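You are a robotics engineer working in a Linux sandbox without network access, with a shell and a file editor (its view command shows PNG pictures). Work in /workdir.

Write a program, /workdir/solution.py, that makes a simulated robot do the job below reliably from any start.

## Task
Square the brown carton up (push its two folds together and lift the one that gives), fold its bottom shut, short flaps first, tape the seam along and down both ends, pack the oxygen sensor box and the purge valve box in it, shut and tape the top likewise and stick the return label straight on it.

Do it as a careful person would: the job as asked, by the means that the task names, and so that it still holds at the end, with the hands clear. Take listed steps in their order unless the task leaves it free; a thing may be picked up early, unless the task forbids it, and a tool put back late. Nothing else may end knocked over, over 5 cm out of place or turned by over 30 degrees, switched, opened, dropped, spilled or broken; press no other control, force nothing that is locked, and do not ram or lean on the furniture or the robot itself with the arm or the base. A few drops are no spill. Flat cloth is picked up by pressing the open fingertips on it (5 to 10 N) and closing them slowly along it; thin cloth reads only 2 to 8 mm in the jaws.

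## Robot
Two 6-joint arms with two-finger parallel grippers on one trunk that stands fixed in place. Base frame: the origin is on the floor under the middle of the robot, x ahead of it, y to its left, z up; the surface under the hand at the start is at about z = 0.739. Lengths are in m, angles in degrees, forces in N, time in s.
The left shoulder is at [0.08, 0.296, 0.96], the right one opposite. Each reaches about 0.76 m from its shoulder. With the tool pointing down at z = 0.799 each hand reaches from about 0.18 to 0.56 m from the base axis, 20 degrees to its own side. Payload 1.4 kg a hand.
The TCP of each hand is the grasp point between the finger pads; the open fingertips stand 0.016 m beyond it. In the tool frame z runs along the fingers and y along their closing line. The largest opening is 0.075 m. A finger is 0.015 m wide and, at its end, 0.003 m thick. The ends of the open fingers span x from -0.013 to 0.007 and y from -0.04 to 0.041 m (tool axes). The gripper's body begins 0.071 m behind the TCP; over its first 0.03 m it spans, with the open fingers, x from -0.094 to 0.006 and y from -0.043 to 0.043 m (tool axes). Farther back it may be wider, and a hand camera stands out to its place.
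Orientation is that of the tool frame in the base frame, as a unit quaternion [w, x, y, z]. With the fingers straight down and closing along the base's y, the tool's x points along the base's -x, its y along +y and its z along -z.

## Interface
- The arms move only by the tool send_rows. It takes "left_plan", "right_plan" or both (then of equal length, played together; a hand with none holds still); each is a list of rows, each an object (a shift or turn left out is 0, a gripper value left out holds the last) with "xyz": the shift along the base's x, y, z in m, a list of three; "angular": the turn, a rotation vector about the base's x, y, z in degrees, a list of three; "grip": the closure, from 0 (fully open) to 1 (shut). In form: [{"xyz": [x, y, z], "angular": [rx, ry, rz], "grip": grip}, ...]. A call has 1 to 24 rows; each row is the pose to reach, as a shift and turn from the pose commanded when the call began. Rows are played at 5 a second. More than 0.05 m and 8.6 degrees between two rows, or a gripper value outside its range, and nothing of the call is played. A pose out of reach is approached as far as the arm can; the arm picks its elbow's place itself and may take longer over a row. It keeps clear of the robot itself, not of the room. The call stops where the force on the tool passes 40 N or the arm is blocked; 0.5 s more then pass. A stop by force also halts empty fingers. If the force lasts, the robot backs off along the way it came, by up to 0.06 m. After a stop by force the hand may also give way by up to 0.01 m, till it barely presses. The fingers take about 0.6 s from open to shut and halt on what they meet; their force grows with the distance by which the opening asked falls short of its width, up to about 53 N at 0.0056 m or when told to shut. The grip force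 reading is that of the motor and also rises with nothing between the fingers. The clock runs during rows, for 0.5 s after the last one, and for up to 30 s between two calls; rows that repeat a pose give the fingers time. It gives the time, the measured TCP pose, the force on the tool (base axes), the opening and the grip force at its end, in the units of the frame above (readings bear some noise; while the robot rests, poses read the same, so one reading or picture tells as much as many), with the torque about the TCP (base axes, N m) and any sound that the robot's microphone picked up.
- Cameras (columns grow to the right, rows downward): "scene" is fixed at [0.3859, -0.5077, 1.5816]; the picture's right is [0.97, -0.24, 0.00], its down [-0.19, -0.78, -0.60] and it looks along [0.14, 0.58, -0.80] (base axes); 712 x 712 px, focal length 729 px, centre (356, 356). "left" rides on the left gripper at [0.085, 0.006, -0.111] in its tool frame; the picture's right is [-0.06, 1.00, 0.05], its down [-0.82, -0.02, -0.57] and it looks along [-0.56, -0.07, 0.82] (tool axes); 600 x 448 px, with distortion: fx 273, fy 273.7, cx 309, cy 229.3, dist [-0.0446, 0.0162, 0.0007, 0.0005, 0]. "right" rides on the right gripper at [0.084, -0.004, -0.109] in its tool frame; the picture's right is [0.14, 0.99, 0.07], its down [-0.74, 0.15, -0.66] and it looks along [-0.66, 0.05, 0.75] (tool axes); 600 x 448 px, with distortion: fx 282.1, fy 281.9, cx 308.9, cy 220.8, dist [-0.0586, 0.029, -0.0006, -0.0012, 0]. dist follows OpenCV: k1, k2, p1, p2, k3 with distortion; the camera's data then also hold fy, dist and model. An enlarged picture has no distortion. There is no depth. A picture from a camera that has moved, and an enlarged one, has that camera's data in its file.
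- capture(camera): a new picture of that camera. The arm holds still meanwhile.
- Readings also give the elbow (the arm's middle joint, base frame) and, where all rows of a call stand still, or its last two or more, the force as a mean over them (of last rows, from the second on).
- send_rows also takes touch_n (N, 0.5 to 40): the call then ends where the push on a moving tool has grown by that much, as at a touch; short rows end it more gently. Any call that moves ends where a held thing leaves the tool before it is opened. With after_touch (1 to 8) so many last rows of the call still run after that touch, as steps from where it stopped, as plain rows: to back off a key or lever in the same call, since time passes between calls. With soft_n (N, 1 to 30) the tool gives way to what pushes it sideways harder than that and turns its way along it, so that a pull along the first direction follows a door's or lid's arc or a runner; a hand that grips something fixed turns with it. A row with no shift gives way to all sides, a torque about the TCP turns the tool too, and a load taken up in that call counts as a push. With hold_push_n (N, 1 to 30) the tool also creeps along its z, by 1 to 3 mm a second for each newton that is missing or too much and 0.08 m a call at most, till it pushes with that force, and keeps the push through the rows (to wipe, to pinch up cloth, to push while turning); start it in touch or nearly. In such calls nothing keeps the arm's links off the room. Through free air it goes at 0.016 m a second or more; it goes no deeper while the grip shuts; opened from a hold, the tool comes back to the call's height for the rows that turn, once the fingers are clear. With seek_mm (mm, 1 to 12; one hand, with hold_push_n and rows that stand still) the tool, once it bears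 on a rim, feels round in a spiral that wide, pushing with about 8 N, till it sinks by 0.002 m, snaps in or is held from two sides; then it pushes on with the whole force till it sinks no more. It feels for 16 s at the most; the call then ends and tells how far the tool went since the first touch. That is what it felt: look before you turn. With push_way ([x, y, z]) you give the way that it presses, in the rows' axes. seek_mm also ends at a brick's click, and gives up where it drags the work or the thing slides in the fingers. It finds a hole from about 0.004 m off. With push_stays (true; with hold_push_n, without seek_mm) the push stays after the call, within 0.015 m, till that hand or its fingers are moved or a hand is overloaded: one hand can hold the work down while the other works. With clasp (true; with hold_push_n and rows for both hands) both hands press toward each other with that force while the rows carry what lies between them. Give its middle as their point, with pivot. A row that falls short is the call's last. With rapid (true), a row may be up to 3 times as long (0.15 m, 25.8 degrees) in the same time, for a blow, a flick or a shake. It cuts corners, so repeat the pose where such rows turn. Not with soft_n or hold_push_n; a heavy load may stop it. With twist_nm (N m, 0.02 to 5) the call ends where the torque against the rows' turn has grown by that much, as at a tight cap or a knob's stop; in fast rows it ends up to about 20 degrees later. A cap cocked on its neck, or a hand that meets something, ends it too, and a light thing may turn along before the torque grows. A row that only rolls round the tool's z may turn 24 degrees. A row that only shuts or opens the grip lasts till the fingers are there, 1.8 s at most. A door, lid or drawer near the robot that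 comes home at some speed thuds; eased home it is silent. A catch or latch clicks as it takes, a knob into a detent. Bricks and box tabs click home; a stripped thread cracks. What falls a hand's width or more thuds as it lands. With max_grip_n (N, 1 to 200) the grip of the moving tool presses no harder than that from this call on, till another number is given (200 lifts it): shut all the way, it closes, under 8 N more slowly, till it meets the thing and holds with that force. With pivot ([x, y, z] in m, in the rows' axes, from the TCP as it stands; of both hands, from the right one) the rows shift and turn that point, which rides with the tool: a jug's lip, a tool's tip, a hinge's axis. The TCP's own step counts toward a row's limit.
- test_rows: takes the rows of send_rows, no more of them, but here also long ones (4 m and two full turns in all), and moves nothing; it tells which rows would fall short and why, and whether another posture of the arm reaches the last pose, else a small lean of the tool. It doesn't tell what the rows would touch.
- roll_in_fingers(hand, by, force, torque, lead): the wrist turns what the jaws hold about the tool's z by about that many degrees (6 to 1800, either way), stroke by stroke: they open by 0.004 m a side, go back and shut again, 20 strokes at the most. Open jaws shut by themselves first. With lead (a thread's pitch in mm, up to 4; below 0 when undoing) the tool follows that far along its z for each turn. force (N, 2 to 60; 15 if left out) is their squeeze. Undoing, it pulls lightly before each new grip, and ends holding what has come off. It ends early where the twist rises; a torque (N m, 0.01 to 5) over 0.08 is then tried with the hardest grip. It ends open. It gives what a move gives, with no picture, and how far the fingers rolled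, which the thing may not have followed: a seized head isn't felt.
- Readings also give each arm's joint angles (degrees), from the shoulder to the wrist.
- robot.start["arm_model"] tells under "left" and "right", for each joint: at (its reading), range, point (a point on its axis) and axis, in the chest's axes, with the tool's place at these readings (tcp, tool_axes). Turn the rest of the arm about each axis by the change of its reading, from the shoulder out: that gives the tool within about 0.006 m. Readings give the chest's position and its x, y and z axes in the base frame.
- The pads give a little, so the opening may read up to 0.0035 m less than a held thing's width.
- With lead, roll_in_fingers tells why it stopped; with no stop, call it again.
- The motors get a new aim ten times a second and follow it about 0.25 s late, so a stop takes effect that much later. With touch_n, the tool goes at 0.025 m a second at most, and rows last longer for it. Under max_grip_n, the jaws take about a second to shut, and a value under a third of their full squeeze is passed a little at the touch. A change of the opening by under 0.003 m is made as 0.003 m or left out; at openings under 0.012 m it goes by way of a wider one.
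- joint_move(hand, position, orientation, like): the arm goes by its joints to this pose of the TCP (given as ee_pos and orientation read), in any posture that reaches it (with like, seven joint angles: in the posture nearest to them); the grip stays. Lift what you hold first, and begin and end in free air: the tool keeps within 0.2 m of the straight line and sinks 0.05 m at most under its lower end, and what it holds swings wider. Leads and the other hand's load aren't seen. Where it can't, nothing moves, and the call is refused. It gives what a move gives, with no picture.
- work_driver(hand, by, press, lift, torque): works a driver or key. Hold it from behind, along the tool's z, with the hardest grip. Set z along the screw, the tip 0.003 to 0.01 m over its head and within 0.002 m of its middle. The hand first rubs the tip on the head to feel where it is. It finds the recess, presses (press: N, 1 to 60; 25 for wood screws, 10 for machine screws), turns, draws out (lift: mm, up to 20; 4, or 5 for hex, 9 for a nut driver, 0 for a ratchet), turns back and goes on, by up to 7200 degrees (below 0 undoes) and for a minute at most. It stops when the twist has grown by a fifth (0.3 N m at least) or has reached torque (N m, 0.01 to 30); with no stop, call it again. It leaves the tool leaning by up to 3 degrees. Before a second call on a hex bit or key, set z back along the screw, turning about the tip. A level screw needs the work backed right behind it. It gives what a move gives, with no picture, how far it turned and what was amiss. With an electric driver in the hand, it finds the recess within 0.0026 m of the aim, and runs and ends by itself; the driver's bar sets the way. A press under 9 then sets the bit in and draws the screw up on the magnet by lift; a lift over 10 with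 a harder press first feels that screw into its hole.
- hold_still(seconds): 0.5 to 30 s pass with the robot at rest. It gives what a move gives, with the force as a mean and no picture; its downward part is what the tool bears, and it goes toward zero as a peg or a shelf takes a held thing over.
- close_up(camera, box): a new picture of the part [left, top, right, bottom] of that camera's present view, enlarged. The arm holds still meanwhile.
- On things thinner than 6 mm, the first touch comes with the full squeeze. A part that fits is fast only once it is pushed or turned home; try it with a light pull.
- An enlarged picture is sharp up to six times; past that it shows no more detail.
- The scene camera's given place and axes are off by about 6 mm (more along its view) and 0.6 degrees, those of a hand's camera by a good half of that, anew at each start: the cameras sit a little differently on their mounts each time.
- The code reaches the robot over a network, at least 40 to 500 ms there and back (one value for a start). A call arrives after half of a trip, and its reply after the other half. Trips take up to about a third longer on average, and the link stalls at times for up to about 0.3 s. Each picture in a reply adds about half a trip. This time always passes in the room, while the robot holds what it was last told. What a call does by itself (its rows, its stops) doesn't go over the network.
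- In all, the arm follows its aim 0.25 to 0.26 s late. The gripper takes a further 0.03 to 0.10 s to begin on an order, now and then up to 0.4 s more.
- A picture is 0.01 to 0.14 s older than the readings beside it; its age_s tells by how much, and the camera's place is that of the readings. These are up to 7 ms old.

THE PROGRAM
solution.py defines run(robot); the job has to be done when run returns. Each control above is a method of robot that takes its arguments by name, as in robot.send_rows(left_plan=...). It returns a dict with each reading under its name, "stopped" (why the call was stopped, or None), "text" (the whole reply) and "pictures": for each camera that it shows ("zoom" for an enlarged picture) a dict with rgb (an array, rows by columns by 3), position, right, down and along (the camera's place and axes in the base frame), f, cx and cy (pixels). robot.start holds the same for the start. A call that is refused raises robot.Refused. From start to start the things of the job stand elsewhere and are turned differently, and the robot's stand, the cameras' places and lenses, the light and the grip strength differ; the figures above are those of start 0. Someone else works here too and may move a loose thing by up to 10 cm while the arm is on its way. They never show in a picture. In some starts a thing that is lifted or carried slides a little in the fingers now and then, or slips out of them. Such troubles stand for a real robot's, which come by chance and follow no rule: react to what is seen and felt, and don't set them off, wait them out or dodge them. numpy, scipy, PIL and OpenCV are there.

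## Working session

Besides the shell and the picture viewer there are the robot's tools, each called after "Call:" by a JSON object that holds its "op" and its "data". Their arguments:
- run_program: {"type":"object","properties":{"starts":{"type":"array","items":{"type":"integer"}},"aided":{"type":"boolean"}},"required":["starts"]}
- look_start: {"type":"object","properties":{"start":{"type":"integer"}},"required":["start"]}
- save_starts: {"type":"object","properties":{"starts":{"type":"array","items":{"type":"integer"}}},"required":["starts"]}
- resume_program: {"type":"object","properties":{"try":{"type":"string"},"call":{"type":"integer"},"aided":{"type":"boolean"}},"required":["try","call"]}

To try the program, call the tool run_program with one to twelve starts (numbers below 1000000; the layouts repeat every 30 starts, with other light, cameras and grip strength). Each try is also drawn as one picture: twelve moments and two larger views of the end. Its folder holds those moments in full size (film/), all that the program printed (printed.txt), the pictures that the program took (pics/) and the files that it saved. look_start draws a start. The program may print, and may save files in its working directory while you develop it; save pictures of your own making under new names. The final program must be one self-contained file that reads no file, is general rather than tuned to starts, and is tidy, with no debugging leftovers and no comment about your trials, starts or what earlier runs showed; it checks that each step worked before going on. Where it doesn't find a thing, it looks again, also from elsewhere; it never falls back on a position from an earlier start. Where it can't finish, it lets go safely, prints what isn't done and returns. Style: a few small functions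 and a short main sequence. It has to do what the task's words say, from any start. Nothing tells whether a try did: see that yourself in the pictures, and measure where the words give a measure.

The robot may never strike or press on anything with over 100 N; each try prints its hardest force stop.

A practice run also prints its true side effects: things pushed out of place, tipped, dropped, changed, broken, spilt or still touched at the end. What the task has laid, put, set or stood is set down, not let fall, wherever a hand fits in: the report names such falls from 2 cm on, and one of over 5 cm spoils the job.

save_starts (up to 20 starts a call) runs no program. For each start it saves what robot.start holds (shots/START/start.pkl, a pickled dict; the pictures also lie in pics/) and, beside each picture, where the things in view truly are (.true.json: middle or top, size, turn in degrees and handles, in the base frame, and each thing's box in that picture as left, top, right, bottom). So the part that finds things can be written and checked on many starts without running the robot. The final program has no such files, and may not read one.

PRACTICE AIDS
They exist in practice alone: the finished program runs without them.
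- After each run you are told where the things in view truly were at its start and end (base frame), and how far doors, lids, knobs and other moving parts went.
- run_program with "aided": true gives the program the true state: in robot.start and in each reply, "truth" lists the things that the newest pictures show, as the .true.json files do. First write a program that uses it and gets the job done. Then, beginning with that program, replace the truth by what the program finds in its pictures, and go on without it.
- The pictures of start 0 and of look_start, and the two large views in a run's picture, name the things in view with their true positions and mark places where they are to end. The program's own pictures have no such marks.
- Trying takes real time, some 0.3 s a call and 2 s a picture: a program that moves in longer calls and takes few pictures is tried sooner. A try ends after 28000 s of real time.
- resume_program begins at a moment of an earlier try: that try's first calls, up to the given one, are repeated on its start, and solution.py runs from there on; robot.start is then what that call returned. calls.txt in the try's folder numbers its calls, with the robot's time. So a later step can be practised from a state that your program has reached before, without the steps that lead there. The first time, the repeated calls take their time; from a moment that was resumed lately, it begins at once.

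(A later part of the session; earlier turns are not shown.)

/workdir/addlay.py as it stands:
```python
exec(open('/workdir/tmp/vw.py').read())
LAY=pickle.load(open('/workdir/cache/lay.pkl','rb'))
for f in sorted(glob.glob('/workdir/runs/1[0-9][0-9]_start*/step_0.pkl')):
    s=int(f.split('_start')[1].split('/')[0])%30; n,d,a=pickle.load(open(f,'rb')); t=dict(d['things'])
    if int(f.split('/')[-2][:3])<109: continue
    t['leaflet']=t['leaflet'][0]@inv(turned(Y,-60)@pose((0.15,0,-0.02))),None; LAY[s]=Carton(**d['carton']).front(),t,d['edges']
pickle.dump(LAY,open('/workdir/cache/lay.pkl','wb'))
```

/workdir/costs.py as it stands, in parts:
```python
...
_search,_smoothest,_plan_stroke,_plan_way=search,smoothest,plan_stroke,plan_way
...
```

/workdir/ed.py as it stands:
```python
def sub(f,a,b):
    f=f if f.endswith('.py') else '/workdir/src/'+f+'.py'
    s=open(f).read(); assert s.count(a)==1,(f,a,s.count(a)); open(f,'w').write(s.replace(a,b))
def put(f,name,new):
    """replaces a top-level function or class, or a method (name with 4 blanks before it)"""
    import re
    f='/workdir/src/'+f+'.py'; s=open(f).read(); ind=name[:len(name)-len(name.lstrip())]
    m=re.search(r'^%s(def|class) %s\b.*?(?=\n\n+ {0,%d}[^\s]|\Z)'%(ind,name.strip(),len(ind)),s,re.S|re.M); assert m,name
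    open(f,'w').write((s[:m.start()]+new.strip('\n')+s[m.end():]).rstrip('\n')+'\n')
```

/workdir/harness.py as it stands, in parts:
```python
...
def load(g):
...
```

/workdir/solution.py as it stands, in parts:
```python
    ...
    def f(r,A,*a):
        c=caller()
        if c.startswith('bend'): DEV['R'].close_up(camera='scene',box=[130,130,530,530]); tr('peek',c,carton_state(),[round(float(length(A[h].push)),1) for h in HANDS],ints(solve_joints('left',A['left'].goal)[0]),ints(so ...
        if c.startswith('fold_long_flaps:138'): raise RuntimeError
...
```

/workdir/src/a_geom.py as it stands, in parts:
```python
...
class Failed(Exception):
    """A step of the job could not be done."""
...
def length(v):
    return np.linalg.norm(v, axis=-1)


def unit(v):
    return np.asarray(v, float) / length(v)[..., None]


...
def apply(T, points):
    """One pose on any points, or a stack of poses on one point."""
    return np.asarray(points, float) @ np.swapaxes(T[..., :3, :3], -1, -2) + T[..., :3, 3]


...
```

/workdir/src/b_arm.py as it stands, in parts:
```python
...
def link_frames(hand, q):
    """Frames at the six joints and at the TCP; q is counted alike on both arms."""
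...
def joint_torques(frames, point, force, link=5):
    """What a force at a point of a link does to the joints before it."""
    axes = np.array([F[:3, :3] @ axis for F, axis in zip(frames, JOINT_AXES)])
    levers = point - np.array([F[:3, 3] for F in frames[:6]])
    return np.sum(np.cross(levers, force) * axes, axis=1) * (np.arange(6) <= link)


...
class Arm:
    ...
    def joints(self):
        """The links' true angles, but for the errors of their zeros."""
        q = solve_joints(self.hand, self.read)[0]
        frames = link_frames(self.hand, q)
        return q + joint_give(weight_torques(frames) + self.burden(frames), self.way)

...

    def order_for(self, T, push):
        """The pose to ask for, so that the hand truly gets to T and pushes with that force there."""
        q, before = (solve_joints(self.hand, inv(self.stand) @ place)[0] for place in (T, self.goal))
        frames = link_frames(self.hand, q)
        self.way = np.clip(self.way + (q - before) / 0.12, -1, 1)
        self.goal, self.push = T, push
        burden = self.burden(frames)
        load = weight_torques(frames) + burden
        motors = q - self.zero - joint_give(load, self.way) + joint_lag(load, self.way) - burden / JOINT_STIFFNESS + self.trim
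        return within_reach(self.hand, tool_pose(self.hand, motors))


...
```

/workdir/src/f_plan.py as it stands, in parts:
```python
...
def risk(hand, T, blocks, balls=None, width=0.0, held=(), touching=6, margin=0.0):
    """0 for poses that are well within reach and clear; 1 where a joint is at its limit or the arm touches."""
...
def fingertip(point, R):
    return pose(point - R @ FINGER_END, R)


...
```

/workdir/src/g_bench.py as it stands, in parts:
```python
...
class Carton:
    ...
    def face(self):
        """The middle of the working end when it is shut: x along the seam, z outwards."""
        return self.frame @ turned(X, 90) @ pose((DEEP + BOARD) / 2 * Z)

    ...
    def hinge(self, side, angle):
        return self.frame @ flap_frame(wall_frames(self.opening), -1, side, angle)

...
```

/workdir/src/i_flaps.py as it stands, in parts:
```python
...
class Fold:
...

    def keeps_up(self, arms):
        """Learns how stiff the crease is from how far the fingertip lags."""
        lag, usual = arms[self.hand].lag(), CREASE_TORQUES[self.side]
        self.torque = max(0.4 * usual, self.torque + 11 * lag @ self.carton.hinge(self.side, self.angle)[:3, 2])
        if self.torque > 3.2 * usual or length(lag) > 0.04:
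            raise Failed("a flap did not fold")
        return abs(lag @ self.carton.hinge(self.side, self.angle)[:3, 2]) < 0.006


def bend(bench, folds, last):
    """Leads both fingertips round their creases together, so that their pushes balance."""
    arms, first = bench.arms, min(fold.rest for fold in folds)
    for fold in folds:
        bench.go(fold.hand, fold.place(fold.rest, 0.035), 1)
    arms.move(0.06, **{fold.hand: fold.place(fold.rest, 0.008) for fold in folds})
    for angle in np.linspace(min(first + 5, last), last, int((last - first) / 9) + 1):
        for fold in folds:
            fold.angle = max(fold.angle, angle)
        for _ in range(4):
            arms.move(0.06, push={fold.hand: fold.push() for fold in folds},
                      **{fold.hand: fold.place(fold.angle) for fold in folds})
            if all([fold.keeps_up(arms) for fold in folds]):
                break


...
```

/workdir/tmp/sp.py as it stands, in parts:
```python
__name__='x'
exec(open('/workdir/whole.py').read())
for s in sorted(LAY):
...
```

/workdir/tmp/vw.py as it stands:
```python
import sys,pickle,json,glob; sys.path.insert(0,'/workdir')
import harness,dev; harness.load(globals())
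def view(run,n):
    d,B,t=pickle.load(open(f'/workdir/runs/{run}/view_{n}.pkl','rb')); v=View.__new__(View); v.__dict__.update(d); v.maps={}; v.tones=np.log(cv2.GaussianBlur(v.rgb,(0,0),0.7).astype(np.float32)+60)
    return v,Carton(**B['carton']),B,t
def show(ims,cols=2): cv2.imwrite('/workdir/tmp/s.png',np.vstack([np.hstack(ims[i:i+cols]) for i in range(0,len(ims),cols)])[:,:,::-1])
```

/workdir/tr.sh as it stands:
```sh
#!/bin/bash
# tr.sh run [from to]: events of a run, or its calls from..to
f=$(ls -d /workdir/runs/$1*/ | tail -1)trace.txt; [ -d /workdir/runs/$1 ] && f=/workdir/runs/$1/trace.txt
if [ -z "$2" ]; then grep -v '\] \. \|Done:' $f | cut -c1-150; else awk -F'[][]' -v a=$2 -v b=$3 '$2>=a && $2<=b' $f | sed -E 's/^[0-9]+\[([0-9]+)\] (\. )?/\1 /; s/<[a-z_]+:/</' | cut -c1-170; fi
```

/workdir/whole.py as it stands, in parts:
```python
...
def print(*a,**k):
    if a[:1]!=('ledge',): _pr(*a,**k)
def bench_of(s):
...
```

```bash
cd /workdir && ./tr.sh 120_start13 183 215; ls runs/120_start13/pics | grep zoom.png | tr '\n' ' '; ./tr.sh 119_start13 183 186;  ./tr.sh 119_start13 235 258
```

```text
183 seen 0.75 off 1 -1 0, 0 0 0 op 89 fl 21 93 20 96 / 89 fl 16 92 20 96
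184 go:142<89 off 1 -1 0, 0 0 0 op 89 fl 21 93 20 96 | -2 1 -2 F -8 2 -3 ; 0 0 -1 F 1 0 1 
185 go:142<89 off 1 -1 0, 0 0 0 op 89 fl 21 93 20 96 | -1 1 1 F -5 2 -1 ; 1 -1 0 F 1 -1 1 
186 bend:90<136 off 1 -1 0, 0 0 0 op 89 fl 21 93 20 96 | 1 -1 1 F 7 -3 2 ; -1 0 0 F -4 0 -2 
187 peek bend:90<136 off 1 -1 0, 0 0 0 op 89 fl 21 93 20 96 [0.0, 0.0] -29 42 53 48 35 2 -30 46 43 52 35 0 -30 45 45 51 35 0
188 bend:95<136 off 1 -1 0, 0 0 0 op 89 fl 21 93 20 96 | 0 -1 0 F 8 -5 3 ; 5 -1 1 F -2 0 -2 
189 peek bend:95<136 off 1 -1 0, 0 0 0 op 89 fl 21 93 20 96 [0.2, 3.0] -30 41 54 47 35 1 -30 45 46 50 35 0 -30 44 46 50 35 0
190 bend:95<136 off 0 -1 0, 0 0 0 op 89 fl 29 93 33 96 | -5 -1 -5 F 2 1 1 ; 6 -2 -1 F -6 -2 0 
191 peek bend:95<136 off 0 -1 0, 0 0 0 op 89 fl 29 93 33 96 [4.4, 7.5] -31 40 58 45 34 0 -31 44 50 49 35 -1 -33 43 51 50 36 -2
192 bend:95<136 off 0 -1 0, 0 0 0 op 89 fl 29 93 32 96 | -4 -1 -5 F 2 2 1 ; 6 -2 -1 F -4 -2 1 
193 peek bend:95<136 off 0 -1 0, 0 0 0 op 89 fl 29 93 32 96 [3.7, 6.8] -31 40 58 45 34 0 -31 44 50 48 35 -1 -32 43 51 50 36 -2
194 bend:95<136 off 0 -2 0, 0 0 0 op 89 fl 35 93 36 96 | 0 2 -3 F 9 -1 5 ; 5 -3 -1 F -2 -3 3 
195 peek bend:95<136 off 0 -2 0, 0 0 0 op 89 fl 35 93 36 96 [4.8, 6.3] -32 38 61 42 34 -1 -32 42 53 46 34 -2 -34 42 55 48 35 -3
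196 bend:95<136 off 0 -2 0, 0 0 0 op 89 fl 41 93 38 96 | 8 5 -2 F 10 0 4 ; 4 -4 -1 F -5 -4 4 
197 peek bend:95<136 off 0 -2 0, 0 0 0 op 89 fl 41 93 38 96 [4.6, 5.8] -33 37 64 40 33 -2 -32 41 57 41 32 -2 -34 41 59 45 34 -3
198 bend:95<136 off 0 -2 0, 0 0 0 op 89 fl 48 93 43 96 | 14 8 -1 F 9 0 6 ; 3 -5 1 F -3 -4 6 
199 peek bend:95<136 off 0 -2 0, 0 0 0 op 89 fl 48 93 43 96 [5.5, 5.6] -33 37 67 37 33 -2 -33 40 60 39 31 -3 -35 40 63 43 33 -4
200 bend:95<136 off 0 -2 0, 0 0 0 op 89 fl 48 93 48 96 | 9 5 -4 F 7 1 5 ; 3 -5 1 F -3 -4 6 
201 peek bend:95<136 off 0 -2 0, 0 0 0 op 89 fl 48 93 49 96 [6.9, 5.8] -33 37 67 37 33 -2 -33 40 61 39 31 -3 -35 41 63 44 33 -4
202 bend:95<136 off 0 -2 0, 0 0 0 op 89 fl 58 93 64 96 | 8 4 -7 F 7 0 5 ; 3 -4 0 F -2 -3 7 
203 peek bend:95<136 off 0 -2 0, 0 0 0 op 89 fl 58 93 64 96 [7.3, 6.0] -34 36 70 34 32 -3 -34 39 65 35 31 -4 -36 40 67 41 32 -4
204 bend:95<136 off 0 -2 0, 0 0 0 op 89 fl 68 93 70 96 | 9 6 -3 F 4 0 5 ; 4 -4 -1 F -2 -2 6 
205 peek bend:95<136 off 0 -2 0, 0 0 0 op 89 fl 68 93 70 96 [6.9, 6.1] -35 35 73 31 32 -4 -34 38 68 32 31 -5 -36 40 70 37 31 -5
206 bend:95<136 off -1 -2 0, 0 0 0 op 89 fl 77 93 84 96 | 6 4 -6 F 5 -2 6 ; 3 -4 -1 F -2 -2 7 
207 peek bend:95<136 off -1 -2 0, 0 0 0 op 89 fl 77 93 85 96 [6.9, 6.0] -35 35 76 28 32 -4 -35 38 71 30 30 -4 -36 39 73 34 29 -5
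208 bend:95<136 off 0 -1 0, 0 0 0 op 89 fl 88 93 90 96 | 2 3 -2 F 6 -2 7 ; 3 -3 -2 F 0 -1 5 
209 peek bend:95<136 off 0 -1 0, 0 0 0 op 89 fl 88 93 90 96 [6.1, 5.8] -35 35 78 25 31 -4 -35 37 73 28 30 -5 -36 39 75 31 28 -4
210 fold_long_flaps:138<174 off 0 -2 0, 0 0 0 op 89 fl 90 93 90 96 | -3 1 -2 F 3 -2 7 ; 3 -4 -5 F 1 -2 7 
210 ! Traceback (most recent call last):
226_zoom.png 228_zoom.png 230_zoom.png 232_zoom.png 234_zoom.png 237_zoom.png 239_zoom.png 241_zoom.png 243_zoom.png 245_zoom.png 247_zoom.png 249_zoom.png 183 seen 0.75 off 1 -1 0, 0 0 0 op 89 fl 21 93 19 96 / 89 fl 20 92 20 96
184 go:142<89 off 1 -1 0, 0 0 0 op 89 fl 21 93 19 96 | 0 0 0 F 0 -1 0 ; 0 0 -1 F 2 -1 0 
185 go:142<89 off 1 -1 0, 0 0 0 op 89 fl 21 93 19 96 | -1 1 -4 F -4 2 -2 ; 1 -1 1 F 2 -2 2 
186 bend:90<136 off 1 -1 0, 0 0 0 op 89 fl 21 93 19 96 | 2 1 0 F 8 -4 3 ; -1 0 -2 F -2 0 0 
235 go:142<89 off 1 -1 0, 0 0 0 op 88 fl 47 93 24 96 | -1 1 1 F 0 -1 0 ; 1 0 0 F 0 -1 1 
236 go:142<89 off 1 -1 0, 0 0 0 op 88 fl 47 93 24 96 | -1 0 2 F -3 1 0 ; 0 0 0 F -1 0 1 
237 bend:90<136 off 1 -1 0, 0 0 0 op 88 fl 47 93 24 96 | 1 1 0 F 1 1 1 ; 0 0 1 F 0 -1 1 
238 bend:95<136 off -11 -8 0, 0 0 2 op 88 fl 48 93 26 96 | -6 -1 -3 F 5 -2 2 ; -1 -1 2 F 0 -1 2 
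239 bend:95<136 off -22 -16 0, 0 0 8 op 88 fl 54 93 32 96 | -15 -1 -9 F 0 2 3 ; -1 -1 2 F -1 -1 2 
240 bend:95<136 off -22 -16 0, 0 0 8 op 88 fl 54 93 32 96 | -14 0 -9 F 1 1 1 ; -1 -1 2 F -1 -1 0 
241 bend:95<136 off -22 -16 0, 0 0 8 op 88 fl 54 93 32 96 | -14 0 -9 F 2 0 2 ; -1 -1 2 F 0 -1 1 
242 bend:95<136 off -22 -16 0, 0 0 8 op 88 fl 54 93 31 96 | -14 0 -9 F 1 1 1 ; -1 -1 2 F 0 -2 2 
243 bend:95<136 off -21 -17 0, 0 0 7 op 88 fl 59 93 32 96 | -6 4 -4 F 0 2 2 ; 1 -1 -1 F 2 -2 2 
244 bend:95<136 off -21 -23 0, 0 0 7 op 88 fl 76 93 32 96 | -1 2 3 F 2 2 6 ; 2 -3 -14 F 1 -2 4 
245 bend:95<136 off -21 -23 0, 0 0 7 op 88 fl 76 93 34 96 | 0 2 1 F 2 1 4 ; 2 -3 -14 F -1 -2 2 
246 bend:95<136 off -21 -23 0, 0 0 7 op 88 fl 76 93 35 96 | 0 2 1 F 2 2 4 ; 2 -4 -14 F -2 0 1 
247 bend:95<136 off -21 -23 0, 0 0 7 op 88 fl 75 93 35 96 | 0 1 1 F 1 4 3 ; 2 -3 -12 F 1 -2 1 
248 bend:95<136 off -21 -23 0, 0 0 7 op 88 fl 76 93 41 96 | 2 3 6 F 1 3 6 ; -1 -4 -6 F -2 -2 3 
249 bend:95<136 off -21 -23 0, 0 0 7 op 88 fl 76 93 43 96 | 2 2 4 F 2 2 7 ; -1 -4 -6 F -1 -2 3 
250 bend:95<136 off -21 -23 0, 0 0 7 op 88 fl 81 93 53 96 | 3 1 8 F -1 6 9 ; -2 -5 -5 F -1 -2 4 
251 bend:95<136 off -21 -23 0, 0 0 7 op 88 fl 81 93 54 96 | 2 1 8 F 1 3 10 ; -2 -5 -5 F -1 -2 4 
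252 bend:95<136 off -21 -23 0, 0 0 7 op 88 fl 81 93 61 96 | 1 -2 5 F 2 1 10 ; -2 -4 -5 F -1 -1 4 
253 bend:95<136 off -20 -20 0, 0 0 7 op 88 fl 87 93 81 96 | 3 1 3 F 1 2 10 ; -1 -3 -4 F 0 0 3 
254 fold_long_flaps:138<174 off -20 -20 0, 0 0 7 op 88 fl 88 93 90 96 | 0 0 -3 F 0 1 10 ; -1 -2 -4 F 0 0 4 
255 fold_long_flaps:139<174 off -19 -19 0, 0 0 7 op 88 fl 88 93 90 96 | 1 1 -1 F -2 2 8 ; 0 -2 -4 F 0 0 4 
256 fold_long_flaps:140<174 off -18 -18 0, 0 0 7 op 88 fl 84 93 90 96 | 0 3 -4 F 0 1 15 ; 0 2 0 F 2 -2 2 
257 fold_long_flaps:141<174 off -18 -18 0, 0 0 7 op 88 fl 51 93 90 96 | 0 2 -4 F -1 0 15 ; -1 3 2 F -2 3 -1 
258 fold_long_flaps:142<174 off -18 -18 0, 0 0 7 op 88 fl 51 93 90 96 | -1 3 -7 F -2 0 22 ; -1 3 2 F 0 1 -1 
```

```bash
cd /workdir && python3 - <<'E'
from ed import *
sub('b_arm','''    def order_for(self, T, push):''','''    def give(self, force):
        """How far the working end yields to a force."""
        frames = link_frames(self.hand, self.joints())
        levers = np.array([joint_torques(frames, apply(frames[6], self.end), axis) for axis in (X, Y, Z)])
        return levers @ np.radians(force @ levers / JOINT_STIFFNESS)

    def order_for(self, T, push):''')
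put('i_flaps','    keeps_up','''
    def keeps_up(self, arms):
        """Learns how stiff the crease is from how far the arm yields to it."""
        lag, usual = arms[self.hand].lag(), CREASE_TORQUES[self.side]
        per_newton = arms[self.hand].give(self.carton.hinge(self.side, self.angle)[:3, 2])
        self.torque = max(0.4 * usual, self.torque + 0.7 * self.radius * lag @ per_newton / (per_newton @ per_newton + 4e-6))
        if self.torque > 3.2 * usual or length(lag) > 0.04:
            raise Failed("a flap did not fold")
        return abs(lag @ unit(per_newton)) < 0.007
''')
sub('i_flaps','''            fold.angle = max(fold.angle, angle)''','''            fold.angle = max(angle, fold.rest + min(14, angle - first))''')
E
./tr.sh 119_start9 | sed -n '/STEP turning/,$p' | head -40; ./tr.sh 119_start9 400 422
```

```text
6[293] STEP turning the carton over
6[303] cost way<turn_to right 0/24  spare 0  1.65
6[307] seen 0.83 off 1 1 0, 0 0 0 op 92 fl 1 0 0 0 / 92 fl 0 0 0 0
6[307] cost lead_carton right 0/5 spare 10 body-things 5 0.64
6[309] cost way<lead_carton right 23/24  spare 0  1.65
6[321] seen 0.88 off 1 3 0, 0 0 0 op 92 fl 1 0 0 0 / 92 fl 8 0 0 0
6[335] seen 0.79 off 0 1 0, 0 0 0 op 92 fl 1 0 0 0 / 91 fl 0 0 0 0
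7[335] STEP packing the purge valve box
7[337] cost plan_box_grasp [-0.78  9.76  0.03  0.6   0.33] 1.52
7[339] found green 0.90 green off -2 4 -1, 0 tilt 0
7[351] found green 0.87 green off 0 1 -1, -1 tilt 0
8[351] STEP packing the oxygen sensor box
8[352] cost plan_box_grasp [0.63 4.29 0.3  0.79 0.03] 0.54
8[355] found blue 0.85 blue off -1 3 -2, -0 tilt 0
8[367] found blue 0.89 blue off 0 1 -2, 0 tilt 0
9[367] STEP folding the top's short flaps
9[367] cost plan_crease [-0.27  0.96  0.04] 0.82
9[382] seen 0.63 off -2 2 0, 0 0 0 op 92 fl 1 0 0 30 / 90 fl 0 0 4 29
9[382] cost plan_crease [ 0.13 -0.76 -0.04] 0.58
9[396] seen 0.69 off -1 1 0, 0 0 -1 op 92 fl 1 29 0 30 / 91 fl 0 29 4 28
9[396] cost Fold left 7/9 spare 59 fing-things -1 1.27
9[421] ! Trouble: a flap did not fold
9[444] seen 0.71 off 0 1 0, 0 0 0 op 92 fl 1 73 0 82 / 91 fl 0 74 4 80
9[444] cost Fold left 8/9 spare 12 body-table 3 fing-things -15 fore-trunk 1 5.36
9[464] ! Trouble: a flap did not fold
9[470] cost way<withdraw left 0/19  spare 0  1.69
9[487] seen 0.66 off 0 1 0, 0 0 0 op 92 fl -1 74 0 88 / 91 fl 0 72 0 82
9[487] cost Fold left 8/9 spare 9 fing-things -1 1.53
9[508] ! Trouble: a flap did not fold
9[532] seen 0.63 off 1 1 0, 0 0 0 op 92 fl -1 74 0 90 / 91 fl 0 72 0 82
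9[532] cost Fold left 8/9 spare 31 fing-things -5 4.06
9[553] ! Trouble: a flap did not fold
9[576] seen 0.62 off 1 1 0, 0 0 0 op 92 fl 0 74 0 90 / 91 fl 0 72 0 88
9[576] cost Fold left 7/9 spare 10 cam-table 9 fing-things -8 upper-trunk 4 4.32
9[591] ! Trouble: a flap did not fold
9[599] cost way<withdraw right 0/21  spare -1  1.92
9[601] ! Stopped: a step went wrong five times. Not done: folding the top's short flaps, shutting and taping the top, sticking the label on, putting t
400 bend:90<111 off -1 1 0, 0 0 -1 op 92 fl 1 29 0 30 | -1 1 0 F -2 1 -1 ; 0 -1 1 F 4 0 2 
401 bend:95<111 off -2 1 0, 0 0 -1 op 92 fl 1 33 0 33 | 2 -3 0 F -1 2 0 ; -4 1 -2 F 0 -1 0 
402 bend:95<111 off -1 1 0, 0 0 -1 op 92 fl 1 45 0 42 | 3 -3 -1 F -3 3 2 ; -6 4 -5 F 1 -2 1 
403 bend:95<111 off -1 1 0, 0 0 -1 op 92 fl 1 45 0 42 | 3 -3 -1 F -1 3 1 ; -6 4 -5 F 4 0 2 
404 bend:95<111 off -1 1 0, 0 0 -1 op 92 fl 1 45 0 42 | 3 -3 -1 F -1 2 0 ; -6 4 -4 F 6 0 0 
405 bend:95<111 off -1 1 0, 0 0 -1 op 92 fl 1 44 0 42 | 3 -3 -1 F 0 1 0 ; -6 4 -4 F 3 0 1 
406 bend:95<111 off -2 1 0, 0 0 -1 op 92 fl 1 47 0 46 | 1 0 1 F -3 3 1 ; -3 0 0 F 4 0 2 
407 bend:95<111 off -1 1 0, 0 0 -1 op 92 fl 1 55 0 53 | 0 0 3 F -3 4 2 ; -3 0 0 F 0 -1 2 
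408 bend:95<111 off -1 1 0, 0 0 -1 op 92 fl 1 60 0 61 | 0 1 4 F -4 4 3 ; -1 -2 3 F -4 -1 4 
409 bend:95<111 off -1 1 0, 0 0 -1 op 92 fl 1 68 0 72 | 1 0 4 F -1 0 5 ; -2 -1 4 F 2 1 5 
410 bend:95<111 off -1 1 0, 0 0 -1 op 92 fl 1 81 0 85 | 1 0 1 F 0 0 6 ; -3 0 1 F 1 0 5 
411 bend:95<111 off -2 1 0, 0 0 -1 op 92 fl 1 92 0 96 | 1 0 -1 F 0 0 5 ; -3 0 0 F 0 0 5 
412 bend:95<111 off -1 1 0, 0 0 -1 op 92 fl 1 104 0 108 | -1 2 -2 F -1 1 4 ; -2 -2 -1 F 2 2 4 
413 bend:95<111 off -1 1 0, 0 0 -1 op 92 fl 1 112 0 114 | 0 -1 1 F 1 -2 5 ; -2 -1 0 F -1 0 3 
414 bend:95<111 off -2 1 0, 0 0 -1 op 92 fl 1 121 0 126 | -2 0 0 F 3 -3 4 ; -2 0 -1 F 0 1 4 
415 bend:95<111 off -2 1 0, 0 0 -1 op 92 fl 1 122 0 135 | -2 1 0 F 1 -3 4 ; -3 10 4 F -1 3 6 
416 bend:95<111 off -1 1 0, 0 0 -1 op 92 fl 1 122 0 137 | -2 2 -2 F 0 0 2 ; -3 10 4 F -2 3 7 
417 bend:95<111 off -1 1 0, 0 0 -1 op 92 fl 1 122 0 137 | -2 2 -2 F -2 1 1 ; -2 9 4 F -4 4 8 
418 bend:95<111 off -2 1 0, 0 0 -1 op 92 fl 1 122 0 136 | -2 1 -1 F 1 -2 1 ; -1 10 4 F -4 4 10 
419 bend:95<111 off -1 1 0, 0 0 -1 op 92 fl 1 122 0 137 | 3 -4 4 F 3 -4 2 ; 6 16 13 F -5 7 14 
420 bend:95<111 off -1 1 0, 0 0 -1 op 92 fl 1 122 0 143 | 0 0 0 F 3 -3 2 ; 14 18 15 F -4 8 15 
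421 bend:95<111 off -1 1 0, 0 0 -1 op 92 fl 1 122 0 143 | 0 0 0 F 1 -2 2 ; 24 19 18 F -7 10 18 
421 ! Trouble: a flap did not fold
422 let_go:36 off 11 -13 0, 0 0 -3 op 92 fl 1 122 0 139 | 12 -12 9 F 0 -2 -2 ; 30 2 17 F -4 7 14 
```

```bash
cd /workdir && cat > tmp/t2.py <<'E'
exec(open('/workdir/tmp/vw.py').read())
for run in sorted(glob.glob('/workdir/runs/1[01][089]_start*')):
    try: n,B,_=pickle.load(open(run+'/step_9.pkl','rb'))
    except: continue
    C=Carton(**B['carton']); 
    vs=sorted(int(f.split('_')[-1][:-4]) for f in glob.glob(run+'/view_*'))
    size={}
    for k in vs[:8]:
        t=pickle.load(open(f'{run}/view_{k}.pkl','rb'))[2] or {}
        for nm in('oxygen sensor box','purge valve box'):
            if nm in t: size[nm]=t[nm].get('size')
    print(run.split('/')[-1],{k:(np.round(2000*B['things'][k][1]),np.round(1000*apply(inv(C.face()),B['things'][k][0][:3,3]))) for k in('green','blue')},size.values())
ims=[view('119_start9',n)[0].rgb for n in (351,367,395,396)]
show(ims)
E
python3 tmp/t2.py | sed 's/array//g; s/dict_values//'; sed -n 1,30p src/c2_shapes.py
```

```text
100_start4 {'green': (([87., 51., 43.]), ([  0.,  -2., -77.])), 'blue': (([123.,  43.,  37.]), ([ -2.,  -1., -36.]))} ([[0.122, 0.043, 0.037], [0.087, 0.051, 0.043]])
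109_start0 {'green': (([87., 51., 43.]), ([  2.,  -1., -80.])), 'blue': (([122.,  43.,  37.]), ([ -3.,   1., -34.]))} ([[0.122, 0.043, 0.037], [0.087, 0.051, 0.043]])
109_start1 {'green': (([82., 48., 40.]), ([  0.,   1., -78.])), 'blue': (([115.,  41.,  35.]), ([ -4.,   0., -36.]))} ([[0.116, 0.041, 0.035], [0.082, 0.048, 0.041]])
109_start12 {'green': (([87., 51., 43.]), ([ -2.,  -0., -77.])), 'blue': (([121.,  43.,  37.]), ([ -2.,  -1., -32.]))} ([[0.122, 0.043, 0.037], [0.087, 0.051, 0.043]])
109_start2 {'green': (([86., 51., 43.]), ([  1.,  -1., -73.])), 'blue': (([123.,  43.,  37.]), ([  1.,   4., -31.]))} ([[0.122, 0.043, 0.037], [0.087, 0.051, 0.043]])
109_start6 {'green': (([80., 47., 40.]), ([  3.,   0., -78.])), 'blue': (([114.,  40.,  35.]), ([ -2.,  -1., -39.]))} ([[0.114, 0.04, 0.034], [0.081, 0.047, 0.04]])
118_start2 {'green': (([87., 51., 43.]), ([  2.,   2., -77.])), 'blue': (([123.,  43.,  37.]), ([ -2.,   2., -32.]))} ([[0.122, 0.043, 0.037], [0.087, 0.051, 0.043]])
118_start3 {'green': (([83., 49., 41.]), ([ -1.,  -1., -77.])), 'blue': (([117.,  41.,  35.]), ([ -0.,   0., -39.]))} ([[0.117, 0.041, 0.035], [0.083, 0.049, 0.041]])
118_start4 {'green': (([87., 51., 43.]), ([ -1.,  -1., -75.])), 'blue': (([123.,  43.,  37.]), ([ -2.,  -0., -36.]))} ([[0.122, 0.043, 0.037], [0.087, 0.051, 0.043]])
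118_start5 {'green': (([83., 49., 41.]), ([ -1.,  -2., -78.])), 'blue': (([118.,  42.,  36.]), ([  0.,   2., -36.]))} ([[0.118, 0.041, 0.035], [0.083, 0.049, 0.041]])
119_start10 {'green': (([91., 53., 45.]), ([ -1.,  -2., -77.])), 'blue': (([128.,  45.,  39.]), ([ -4.,   0., -35.]))} ([[0.127, 0.044, 0.038], [0.09, 0.053, 0.044]])
119_start2 {'green': (([87., 51., 43.]), ([  1.,   2., -78.])), 'blue': (([123.,  44.,  37.]), ([  0.,   3., -34.]))} ([[0.122, 0.043, 0.037], [0.087, 0.051, 0.043]])
119_start3 {'green': (([84., 49., 41.]), ([  4.,   1., -77.])), 'blue': (([117.,  41.,  35.]), ([ -3.,   3., -34.]))} ([[0.117, 0.041, 0.035], [0.083, 0.049, 0.041]])
119_start7 {'green': (([85., 50., 42.]), ([ -1.,   3., -77.])), 'blue': (([120.,  42.,  36.]), ([ -4.,  -4., -33.]))} ([[0.12, 0.042, 0.036], [0.085, 0.05, 0.042]])
119_start8 {'green': (([90., 53., 44.]), ([  2.,  -1., -74.])), 'blue': (([127.,  45.,  39.]), ([ -1.,  -1., -29.]))} ([[0.127, 0.044, 0.038], [0.09, 0.053, 0.044]])
119_start9 {'green': (([92., 54., 46.]), ([  4.,   0., -74.])), 'blue': (([130.,  46.,  39.]), ([ -2.,   2., -31.]))} ([[0.13, 0.045, 0.039], [0.092, 0.054, 0.045]])


# -------------------------------------------------------------------- shapes

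BOARD, LONG, SHORT, DEEP, FLAP, SLOT = 0.0035, 0.24, 0.17, 0.101, 0.0865, 0.007
FRONT, RIGHT, BACK, LEFT = range(4)
BOXES = {"green": vec(0.0435, 0.0255, 0.0215), "blue": vec(0.061, 0.0215, 0.0185)}
GUN, FEEDER, LABEL = vec(0.154, 0.063, 0.029), vec(0.059, 0.06, 0.0375), vec(0.057, 0.038, 0.0002)
GUN_RED = [(pose((-0.0865, -0.0175, 0)), vec(0.064, 0.0095, 0.0147))] \
    + [(pose((0.037, 0.01, 0.026), rot(Z, angle)), vec(0.0375, 0.01, 0.0005)) for angle in range(0, 180, 30)]
LABEL_WHITE = [(pose(-0.0105 * X), vec(0.0485, 0.038, 0.0002))]


def tube_middle(opening):
    """The carton's frame, from the outside of its front wall: x along that wall, y away from the working end, z inwards."""
    return pose(BOARD * Z + SHORT / 2 * vec(cosd(opening), 0, sind(opening)))


def wall_frames(opening):
    """The middle of each wall in the carton's frame: x along the wall, y along the tube, z inwards."""
    rise = SHORT * vec(cosd(opening), 0, sind(opening))
    a, b = (-LONG * X - rise) / 2, (LONG * X - rise) / 2
    creases = (a, b, b + rise, a + rise, a)
    return [pose((creases[k] + creases[k + 1]) / 2, rot(-Y, angle)) @ pose(-BOARD / 2 * Z)
            for k, angle in enumerate((0, opening, 180, 180 + opening))]


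def flap_frame(walls, end, side, angle):
    """On a flap's crease: x along it, y as on its wall while it is unfolded, z inwards."""
    return walls[side] @ pose(end * (DEEP / 2 - BOARD * (side % 2)) * Y, rot(X, end * angle))
```

View /workdir/tmp/s.png

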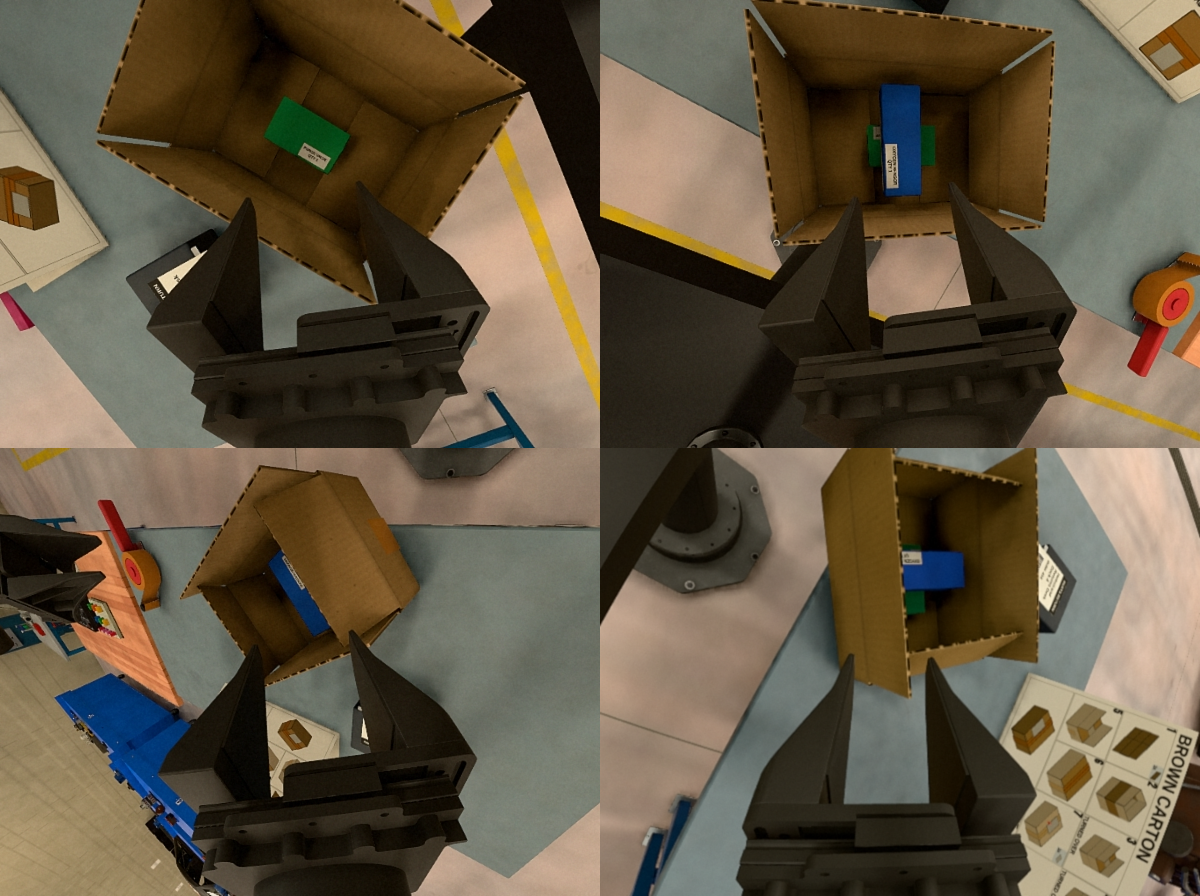

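```bash
cd /workdir && cat src/f_plan.py src/g2_room.py; sed -n 30,66p src/c2_shapes.py; cat costs.py
```

```text
# ------------------------------------------------------------------ planning

FINGER_BALLS = ((0, 0.011, 0.003), (0.001, -0.001, 0.005), (-0.013, -0.001, 0.005), (0, -0.015, 0.006), (-0.013, -0.015, 0.006),
                (-0.026, -0.015, 0.006), (-0.002, -0.03, 0.009), (-0.021, -0.03, 0.009), (-0.04, -0.03, 0.009),
                (-0.006, -0.05, 0.014), (-0.035, -0.05, 0.014), (-0.064, -0.05, 0.014))
LINK_BALLS = {6: [(x, y, -0.074, 0.02) for x in (-0.012, -0.044, -0.076) for y in (-0.029, 0, 0.029)]
              + [(-0.044, 0, z, 0.033) for z in (-0.11, -0.14, -0.172)]
              + [(x, 0, -0.122, 0.01) for x in (0, 0.02, 0.04, 0.06)] + [(0.088, 0, -0.119, 0.022)],
              3: [(0.074, 0, 0.07, 0.038), (0.03, 0, 0.05, 0.035), (0, 0, 0, 0.045)],
              2: [(x, 0, 0.06, 0.04) for x in (0.06, 0.11, 0.16, 0.2)] + [(0, 0, 0, 0.1)],
              1: [(0, 0, z, 0.05) for z in (0.12, 0.2)]}
TRUNK = [(pose((0, 0, 0.88)), vec(0.15, 0.42, 0.04)), (pose((0, 0, 0.45)), vec(0.08, 0.08, 0.45))]
ARM_GAP, HAND_BALLS = 0.01, 2 * len(FINGER_BALLS) + len(LINK_BALLS[6])


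def arm_balls(hand, q, width, held=()):
    """The arm as balls: their middles and radii. The fingers' come first, from their ends on."""
    frames = link_frames(hand, q)
    fingers = [(x, side * (width / 2 + 0.8 * r), z, r) for x, z, r in FINGER_BALLS for side in (-1, 1)]
    groups = [(6, fingers)] + list(LINK_BALLS.items()) + [(6, held)] * (len(held) > 0)
    middles = [spread_out(frames[link], np.array(balls)[:, :3]) for link, balls in groups]
    return np.concatenate(middles, axis=-2), np.concatenate([np.array(balls)[:, 3] for _, balls in groups])


def gaps(middles, radii, blocks, balls=None):
    """How far each ball is from the nearest of the blocks and of the other balls."""
    points = middles.reshape(-1, 3).T.astype(np.float32)
    nearest = np.ones(points.shape[1], np.float32)
    for T, half in blocks:
        back = inv(T).astype(np.float32)
        out = abs(back[:3, :3] @ points + back[:3, 3:]) - half.astype(np.float32)[:, None]
        nearest = np.minimum(nearest, np.sqrt(np.sum(np.maximum(out, 0) ** 2, 0)) + np.minimum(out.max(0), 0))
    if balls is not None:
        others, sizes = (a[balls[1] > 0.008].astype(np.float32) for a in balls)
        squares = np.sum(others ** 2, 1)[:, None] - 2 * others @ points + np.sum(points ** 2, 0)
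        nearest = np.minimum(nearest, np.min(np.sqrt(abs(squares)) - sizes[:, None], 0) - ARM_GAP)
    return nearest.reshape(middles.shape[:-1]) - radii


def risk(hand, T, blocks, balls=None, width=0.0, held=(), touching=6, margin=0.0):
    """0 for poses that are well within reach and clear; 1 where a joint is at its limit or the arm touches."""
    q, spare = solve_joints(hand, T)
    middles, radii = arm_balls(hand, q, width, held)
    to_shoulder = length(middles - arm_foot(hand) - 0.03 * Z) - radii - 0.08 + (np.arange(len(radii)) >= HAND_BALLS)
    room = np.minimum(gaps(middles, radii, blocks + TRUNK, balls) - margin, to_shoulder)
    lack = np.maximum(0, 1 - room / np.clip(radii, 0.005, 0.022))[..., touching:]
    return np.maximum(0, 1.3 - spare / 10) ** 2 + lack.max(-1) ** 2 + 0.02 * (np.sum(lack ** 2, -1) + (q[..., 5] / 100) ** 2)


def leaning(lean_x, lean_y, roll):
    """Tool axes: fingers down and camera toward the robot, rolled, then the fingers' ends swung along x and y."""
    return from_turn(vec(lean_y, -lean_x, 0)) @ rot(Z, roll) @ aim(-Z, -X)


def fingertip(point, R):
    return pose(point - R @ FINGER_END, R)


def smoothest(options, costs, turn):
    """One of the orientations for each step, so that their costs and the turns between them add up to the least."""
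    total, routes = costs[0], np.arange(len(costs[0]))[:, None]
    for before, now, cost in zip(options, options[1:], costs[1:]):
        sums = total + (3 - now.reshape(-1, 9) @ before.reshape(-1, 9).T) / np.radians(turn) ** 2
        total, routes = cost + sums.min(1), np.c_[routes[sums.argmin(1)], np.arange(len(cost))]
    return [option[k] for option, k in zip(options, routes[total.argmin()])]


def plan_stroke(hand, points, scenes, wish, turn=60):
    """Poses that lead the shut fingertips along points, clear of the blocks and balls that `scenes` has for each."""
    dice = np.random.default_rng(0)
    options = [leaning(*dice.uniform((-40, -90, -170), (100, 90, 170), (1500, 3)).T)] * len(points)
    for scatter in (16, 10, 6, 3, 0):
        stops = [fingertip(point, option) for point, option in zip(points, options)]
        costs = [risk(hand, T, *scene) + wish(T, k) for k, (T, scene) in enumerate(zip(stops, scenes))]
        best = smoothest(options, costs, turn)
        nudges = from_turn(np.r_[np.zeros((1, 3)), dice.normal(size=(200, 3)) * scatter])
        options = [nudges @ R for R in best]
    return [fingertip(point, R) for point, R in zip(points, best)]


def plan_way(hand, start, goal, blocks, balls, width, held=()):
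    """Poses that lead through free air from one pose to another."""
    a, b = solve_joints(hand, start)[0], solve_joints(hand, goal)[0]
    even = np.linspace(0, 1, int(np.clip(abs(b - a).max() / 4, 10, 26)))[1:-1, None]
    shares = even - 0.08 * np.sin(2 * np.pi * even)

    def way(x):
        bow = (x * abs(x) * vec(40, 45, 45, 45, 45, 45, 15, 18, 18, 20, 20, 20))[..., None, :]
        return tool_pose(hand, a + shares * (b - a) + np.sin(np.pi * even) * bow[..., :6] + np.sin(2 * np.pi * even) * bow[..., 6:])

    def risks(T):
        return risk(hand, T, blocks, balls, width, held, 0, 0.015 * np.sin(np.pi * even))

    def cost(x):
        T = way(x)
        ends = np.broadcast_to([start[:3, 3], goal[:3, 3]], (len(x), 2, 3))
        strides = length(np.diff(np.concatenate([ends[:, :1], T[..., :3, 3], ends[:, 1:]], 1), axis=1))
        return length(risks(T)) + 0.12 * np.sum(x ** 4, 1) + 4 * np.sum(strides ** 2, 1)

    T = way(np.zeros(12))
    if risks(T).max() > 0.25:
        T = way(search(cost, -np.ones(12), np.ones(12), 100, 8))
    return list(T) + [goal]


# ------------------------------------------- looking round and making room

LOOKOUTS = (((-25, 32, 68, 81, 9, 42), (25, 20, 94, 79, 12, 54)),
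            ((-45, -22, 131, 25, -18, 99), (13, 8, 53, 80, -35, 106)),
            ((-48, -2, 92, 79, -46, 78), (-36, -2, 134, 29, -52, 51)),
            ((22, -14, 95, 79, 4, 73), (-44, 22, 112, 42, -54, 33)),
            ((-31, 31, 82, 81, -26, -7), (17, 28, 75, 80, -3, -43)),
            ((3, 8, 133, 11, 51, -89), (20, -12, 72, 80, 50, -101)),
            ((0, 15, 54, 77, 54, -105), (54, -12, 120, 42, 53, -77)),
            ((-25, 0, 100, 80, 0, -10), (-15, 0, 100, 80, 0, 10)))


def survey(arms):
    """Looks at the table from many sides, which also shows the arms' errors, and finds the things on it."""
    views = []
    for postures in LOOKOUTS:
        arms.swing(dict(left=1, right=1), **{hand: tool_pose(hand, vec(*q)) for hand, q in zip(HANDS, postures)})
        views += [View(arms, hand) for hand in HANDS]
    calibration, flat = Calibration(arms, views), [(tube_middle(0), vec((LONG + SHORT) / 2, DEEP / 2 + FLAP, BOARD))]
    front = calibration.level_on(locate(views, "brown", flat, pose((0.45, -0.15, 0.74), rot(Z, -90)), 0.4, (-50, 0, 50))[0])
    balance_colours(arms, views, front)
    bench = Bench(arms, front, table_edges(views, front[2, 3]))
    foot = locate(views, "pale", [(pose(0.03 * X), vec(0.03, 0.215, 0))], bench.edges[0] @ pose((0.42, -0.22, 0)), 0.23, (0,))[0]
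    bench.things["leaflet"] = foot @ turned(Y, -60) @ pose((0.15, 0, -0.02)), vec(0.15, 0.22, 0.02)
    for name, half, hand, height in (("green", BOXES["green"], "left", 0), ("blue", BOXES["blue"], "left", 0),
                                     ("label", LABEL, "left", 2 * FEEDER[2]), ("gun", GUN, "right", 0)):
        bench.things[name] = pose((0.5, 0.35 * SIDE[hand] - 0.2, bench.level + height + half[2])), half
        bench.find(name, hand, views, 0.4)
    bench.things["feeder"] = bench.things["label"][0] @ pose((0.026, 0, -FEEDER[2])), FEEDER
    bench.spots = Spots(bench)
    return bench


def choose_spot(bench, cartons, wish, slack, inset, awkward=lambda frames: 0):
    """Where the carton, in all these shapes, has room and is that far in on the table. `wish` tells where the arms
    work best: distance and bearing from the left arm's foot, and a turn; `slack` how much each of them may differ."""
    points = dots([block for carton in cartons for block in carton.blocks()])
    fixtures = [bench.things[name] for name in ("leaflet", "feeder", "label")]

    def placed(x):
        distance, bearing, turn = np.moveaxis(wish + x * slack, -1, 0)
        return pose(arm_foot("left") * (1, 1, 0) + vec(distance * cosd(bearing), distance * sind(bearing), bench.level), rot(Z, bearing + turn))

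    def cost(x):
        room = gaps(spread_out(placed(x), points), 0, fixtures).min(-1)
        lacks = np.maximum(0, [0.035 - room, inset - bench.inside(placed(x)[:, :3, 3])])
        return np.sum(x ** 2, 1) + np.sum((lacks / 0.015) ** 4, 0) + 5 * awkward(placed(x))

    x = search(cost, (-4, -4, -4), (4, 4, 4), 250)
    return placed(x) @ cartons[0].frame


class Spots:
    """Where the carton is to be for each part of the job, and the room that it takes there."""

    def __init__(self, bench):
        flat = Carton(tube_middle(2))
        tube = Carton(turned(X, -90), 90).at_height(0)
        lying, upright = (Carton(turned(X, tilt), 90, np.repeat((0, 90), 4)).at_height(0) for tilt in (0, -90))
        self.flat = choose_spot(bench, [flat, flat.opened(136)], vec(0.6, -50, -60), vec(0.07, 10, 12), 0.14,
                                lambda front: opening_risk(bench, front))
        self.bottom_up = choose_spot(bench, [tube], vec(0.545, -48, -4.5), vec(0.02, 4, 2), 0.1)
        self.lying = choose_spot(bench, [lying], vec(0.56, -44, -46), vec(0.025, 5, 10), 0.1)
        self.packing = choose_spot(bench, [upright], vec(0.48, -45, -18), vec(0.01, 4, 5), 0.09)
        self.top_up = choose_spot(bench, [upright], vec(0.52, -48, -7.5), vec(0.025, 4, 2), 0.09)
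        self.room = flat.moved(self.flat).opened(136).blocks() + [(self.flat @ pose((0.26, -0.03, 0)), vec(0.06, 0.1, 0.1))] + [
            (frame @ carton.bulk()[0], carton.bulk()[1]) for carton, frame in
            ((flat, bench.carton.frame), (flat, self.flat), (tube, self.bottom_up), (lying, self.lying), (upright, self.packing), (upright, self.top_up))]


def crowding(bench, name, frame, margin, others=True):
    """0 where a thing is well on the table and that far from the carton's room and from the other things."""
    blocks = bench.spots.room + [block for other, block in bench.things.items() if others and other != name]
    points = dots([(np.eye(4), bench.things[name][1])])
    balls = GUN_BALLS if name == "gun" else np.c_[points, np.zeros(len(points))]
    room = gaps(spread_out(frame, balls[:, :3]), balls[:, 3], blocks).min(-1)
    return np.sum((np.maximum(0, [margin - room, 0.07 - bench.inside(frame[..., :3, 3])]) / 0.02) ** 2, 0)


def free_place(bench, name, margin, low, high, awkward):
    """A place for a thing between two bounds for x, y and heading: free, handy and not far from where it is."""
    frame, half = bench.things[name]

    def placed(x):
        return pose(vec(x[..., 0], x[..., 1], bench.level + half[2]), rot(Z, x[..., 2]))

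    x = search(lambda x: crowding(bench, name, placed(x), margin) + awkward(placed(x)) + length(x[:, :2] - frame[:2, 3]), low, high)
    return placed(x)
    return walls[side] @ pose(end * (DEEP / 2 - BOARD * (side % 2)) * Y, rot(X, end * angle))


def carton_blocks(frame, opening, flaps=np.zeros(8)):
    walls, blocks = wall_frames(opening), []
    for side, span in enumerate((LONG, SHORT, LONG, SHORT)):
        blocks.append((frame @ walls[side], vec(span, DEEP, BOARD) / 2))
        for end, angle in ((-1, flaps[side]), (1, flaps[4 + side])):
            blocks.append((frame @ flap_frame(walls, end, side, angle) @ pose(end * FLAP / 2 * Y),
                           vec(span - SLOT, FLAP, BOARD) / 2))
    return blocks


def corners(low, high):
    return np.array([(x, y, z) for x in (low[0], high[0]) for y in (low[1], high[1]) for z in (low[2], high[2])])


def dots(blocks):
    """Points that fill the blocks."""
    grids = [vec(*np.meshgrid(*(np.linspace(-h, h, int(h / 0.02) + 1 + (h > 0.005)) for h in half))) for _, half in blocks]
    return np.concatenate([apply(T, grid.reshape(-1, 3)) for (T, _), grid in zip(blocks, grids)])


def arm_hulls(hand, q, width):
    """The arm as convex pieces, each given by its corners."""
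    frames = link_frames(hand, q)
    sections = ((0.016, -0.007, 0.003), (-0.024, -0.04, 0.011), (-0.056, -0.09, 0.027))
    hand_pieces = [[(x, side * (width / 2 + y), z) for z, back, thick in sections[k:k + 2]
                    for x in (back, 0.007) for y in (0, thick)] for side in (-1, 1) for k in (0, 1)]
    hand_pieces += [corners((-0.094, -0.047, -0.09), (0.007, 0.047, -0.055)),
                    corners((-0.076, -0.032, -0.2), (-0.012, 0.032, -0.09)),
                    corners((-0.02, -0.008, -0.13), (0.08, 0.008, -0.114)),
                    corners((0.072, -0.018, -0.135), (0.104, 0.018, -0.103))]
    return [apply(frames[6], piece) for piece in hand_pieces] + [
        apply(frames[3], corners((-0.035, -0.04, -0.035), (0.108, 0.04, 0.1))),
        apply(frames[2], corners((-0.04, -0.04, 0.0), (0.25, 0.04, 0.095))),
        apply(frames[1], corners((-0.04, -0.045, -0.04), (0.04, 0.045, 0.3)))]
# logs the costs of plans through cost_note(where, value)
import sys
def where(k=2):
    f=sys._getframe(k)
    while f.f_code.co_name in('<lambda>','<listcomp>','<dictcomp>'): f=f.f_back
    return f.f_code.co_qualname.split('.')[0 if f.f_code.co_name=='__init__' else -1] if hasattr(f.f_code,'co_qualname') else f.f_code.co_name
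def cost_note(what,hand,value):
    if value>0.5: tr('cost',what,hand,'%.2f'%value)
_search,_smoothest,_plan_stroke,_plan_way=search,smoothest,plan_stroke,plan_way
def search(cost,*a):
    x=_search(cost,*a); w=where()
    if w not in('plan_way','look','edge'): cost_note(w,x.round(2),float(cost(x[None])[0]))
    return x
def plan_stroke(hand,points,scenes,wish,*a):
    P=_plan_stroke(hand,points,scenes,wish,*a); r=[float(risk(hand,T,*s)) for T,s in zip(P,scenes)]; k=int(np.argmax(r)); cost_note(where(),hand+' %d/%d'%(k,len(r))+why(hand,P[k],*scenes[k]).split(']')[1],r[k]); return P
def plan_way(hand,start,goal,blocks,balls,width,held=()):
    P=_plan_way(hand,start,goal,blocks,balls,width,held); r=risk(hand,np.array(P[:-1]),blocks,balls,width,held,0)
    if r.max()>0.8: cost_note('way<'+where(3),hand+' %d/%d '%(r.argmax(),len(r))+why(hand,P[r.argmax()],blocks,balls,width,held,0).split(']')[1],r.max())
    return P
```

```bash
cd /workdir && python3 addlay.py 2>&1 | tail -2; sed -n 40,60p whole.py; cat > tmp/t3.py <<'E'
import sys; sys.argv=['x']; __name__='t'
exec(open('/workdir/whole.py').read())
B=bench_of(9); B.carton=Carton(B.spots.packing,90,np.repeat((0,90),4)); half=B.things['green'][1]; print(half)
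blocks=B.blocks(without=['green']); face=B.carton.face()
for z in(-0.04,-0.045,-0.05,-0.055,-0.06,-0.07):
  for way in(1,-1):
    def T(x): return face@fingertip(vec(0,x[...,0],z),rot(Z,90*way+x[...,2])@rot(Y,x[...,1])@aim(-Z,X))
    cost=lambda x:risk('left',T(x),blocks,None,0.062,(),0)
    x=_search(cost,(-0.075,-45,-0.1),(0.075,45,0.1),200); print(z,way,x.round(3),cost(x[None]).round(2),why('left',T(x),blocks,None,0.062,(),0))
E
python3 tmp/t3.py
```

```text
if __name__=='__main__':
  for s in map(int,sys.argv[2:]):
    t0=time.time(); OUT.clear(); B=bench_of(s)
    for k,(name,step) in enumerate(STEPS[:int(sys.argv[1])]):
        OUT.append(f'#{k}')
        try: step(B)
        except Failed as e: OUT.append(f'FAILED {e}')
    print(s,'; '.join(OUT).replace('; #',' #').replace('  ',' '),'%.0fs %d calls'%(time.time()-t0,B.arms.robot.n),flush=True)Traceback (most recent call last):
  File "/workdir/tmp/t3.py", line 3, in <module>
    B=bench_of(9); B.carton=Carton(B.spots.packing,90,np.repeat((0,90),4)); half=B.things['green'][1]; print(half)
                                                                                                       ~~~~~^^^^^^
  File "<string>", line 30, in print
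ValueError: The truth value of an array with more than one element is ambiguous. Use a.any() or a.all()
```

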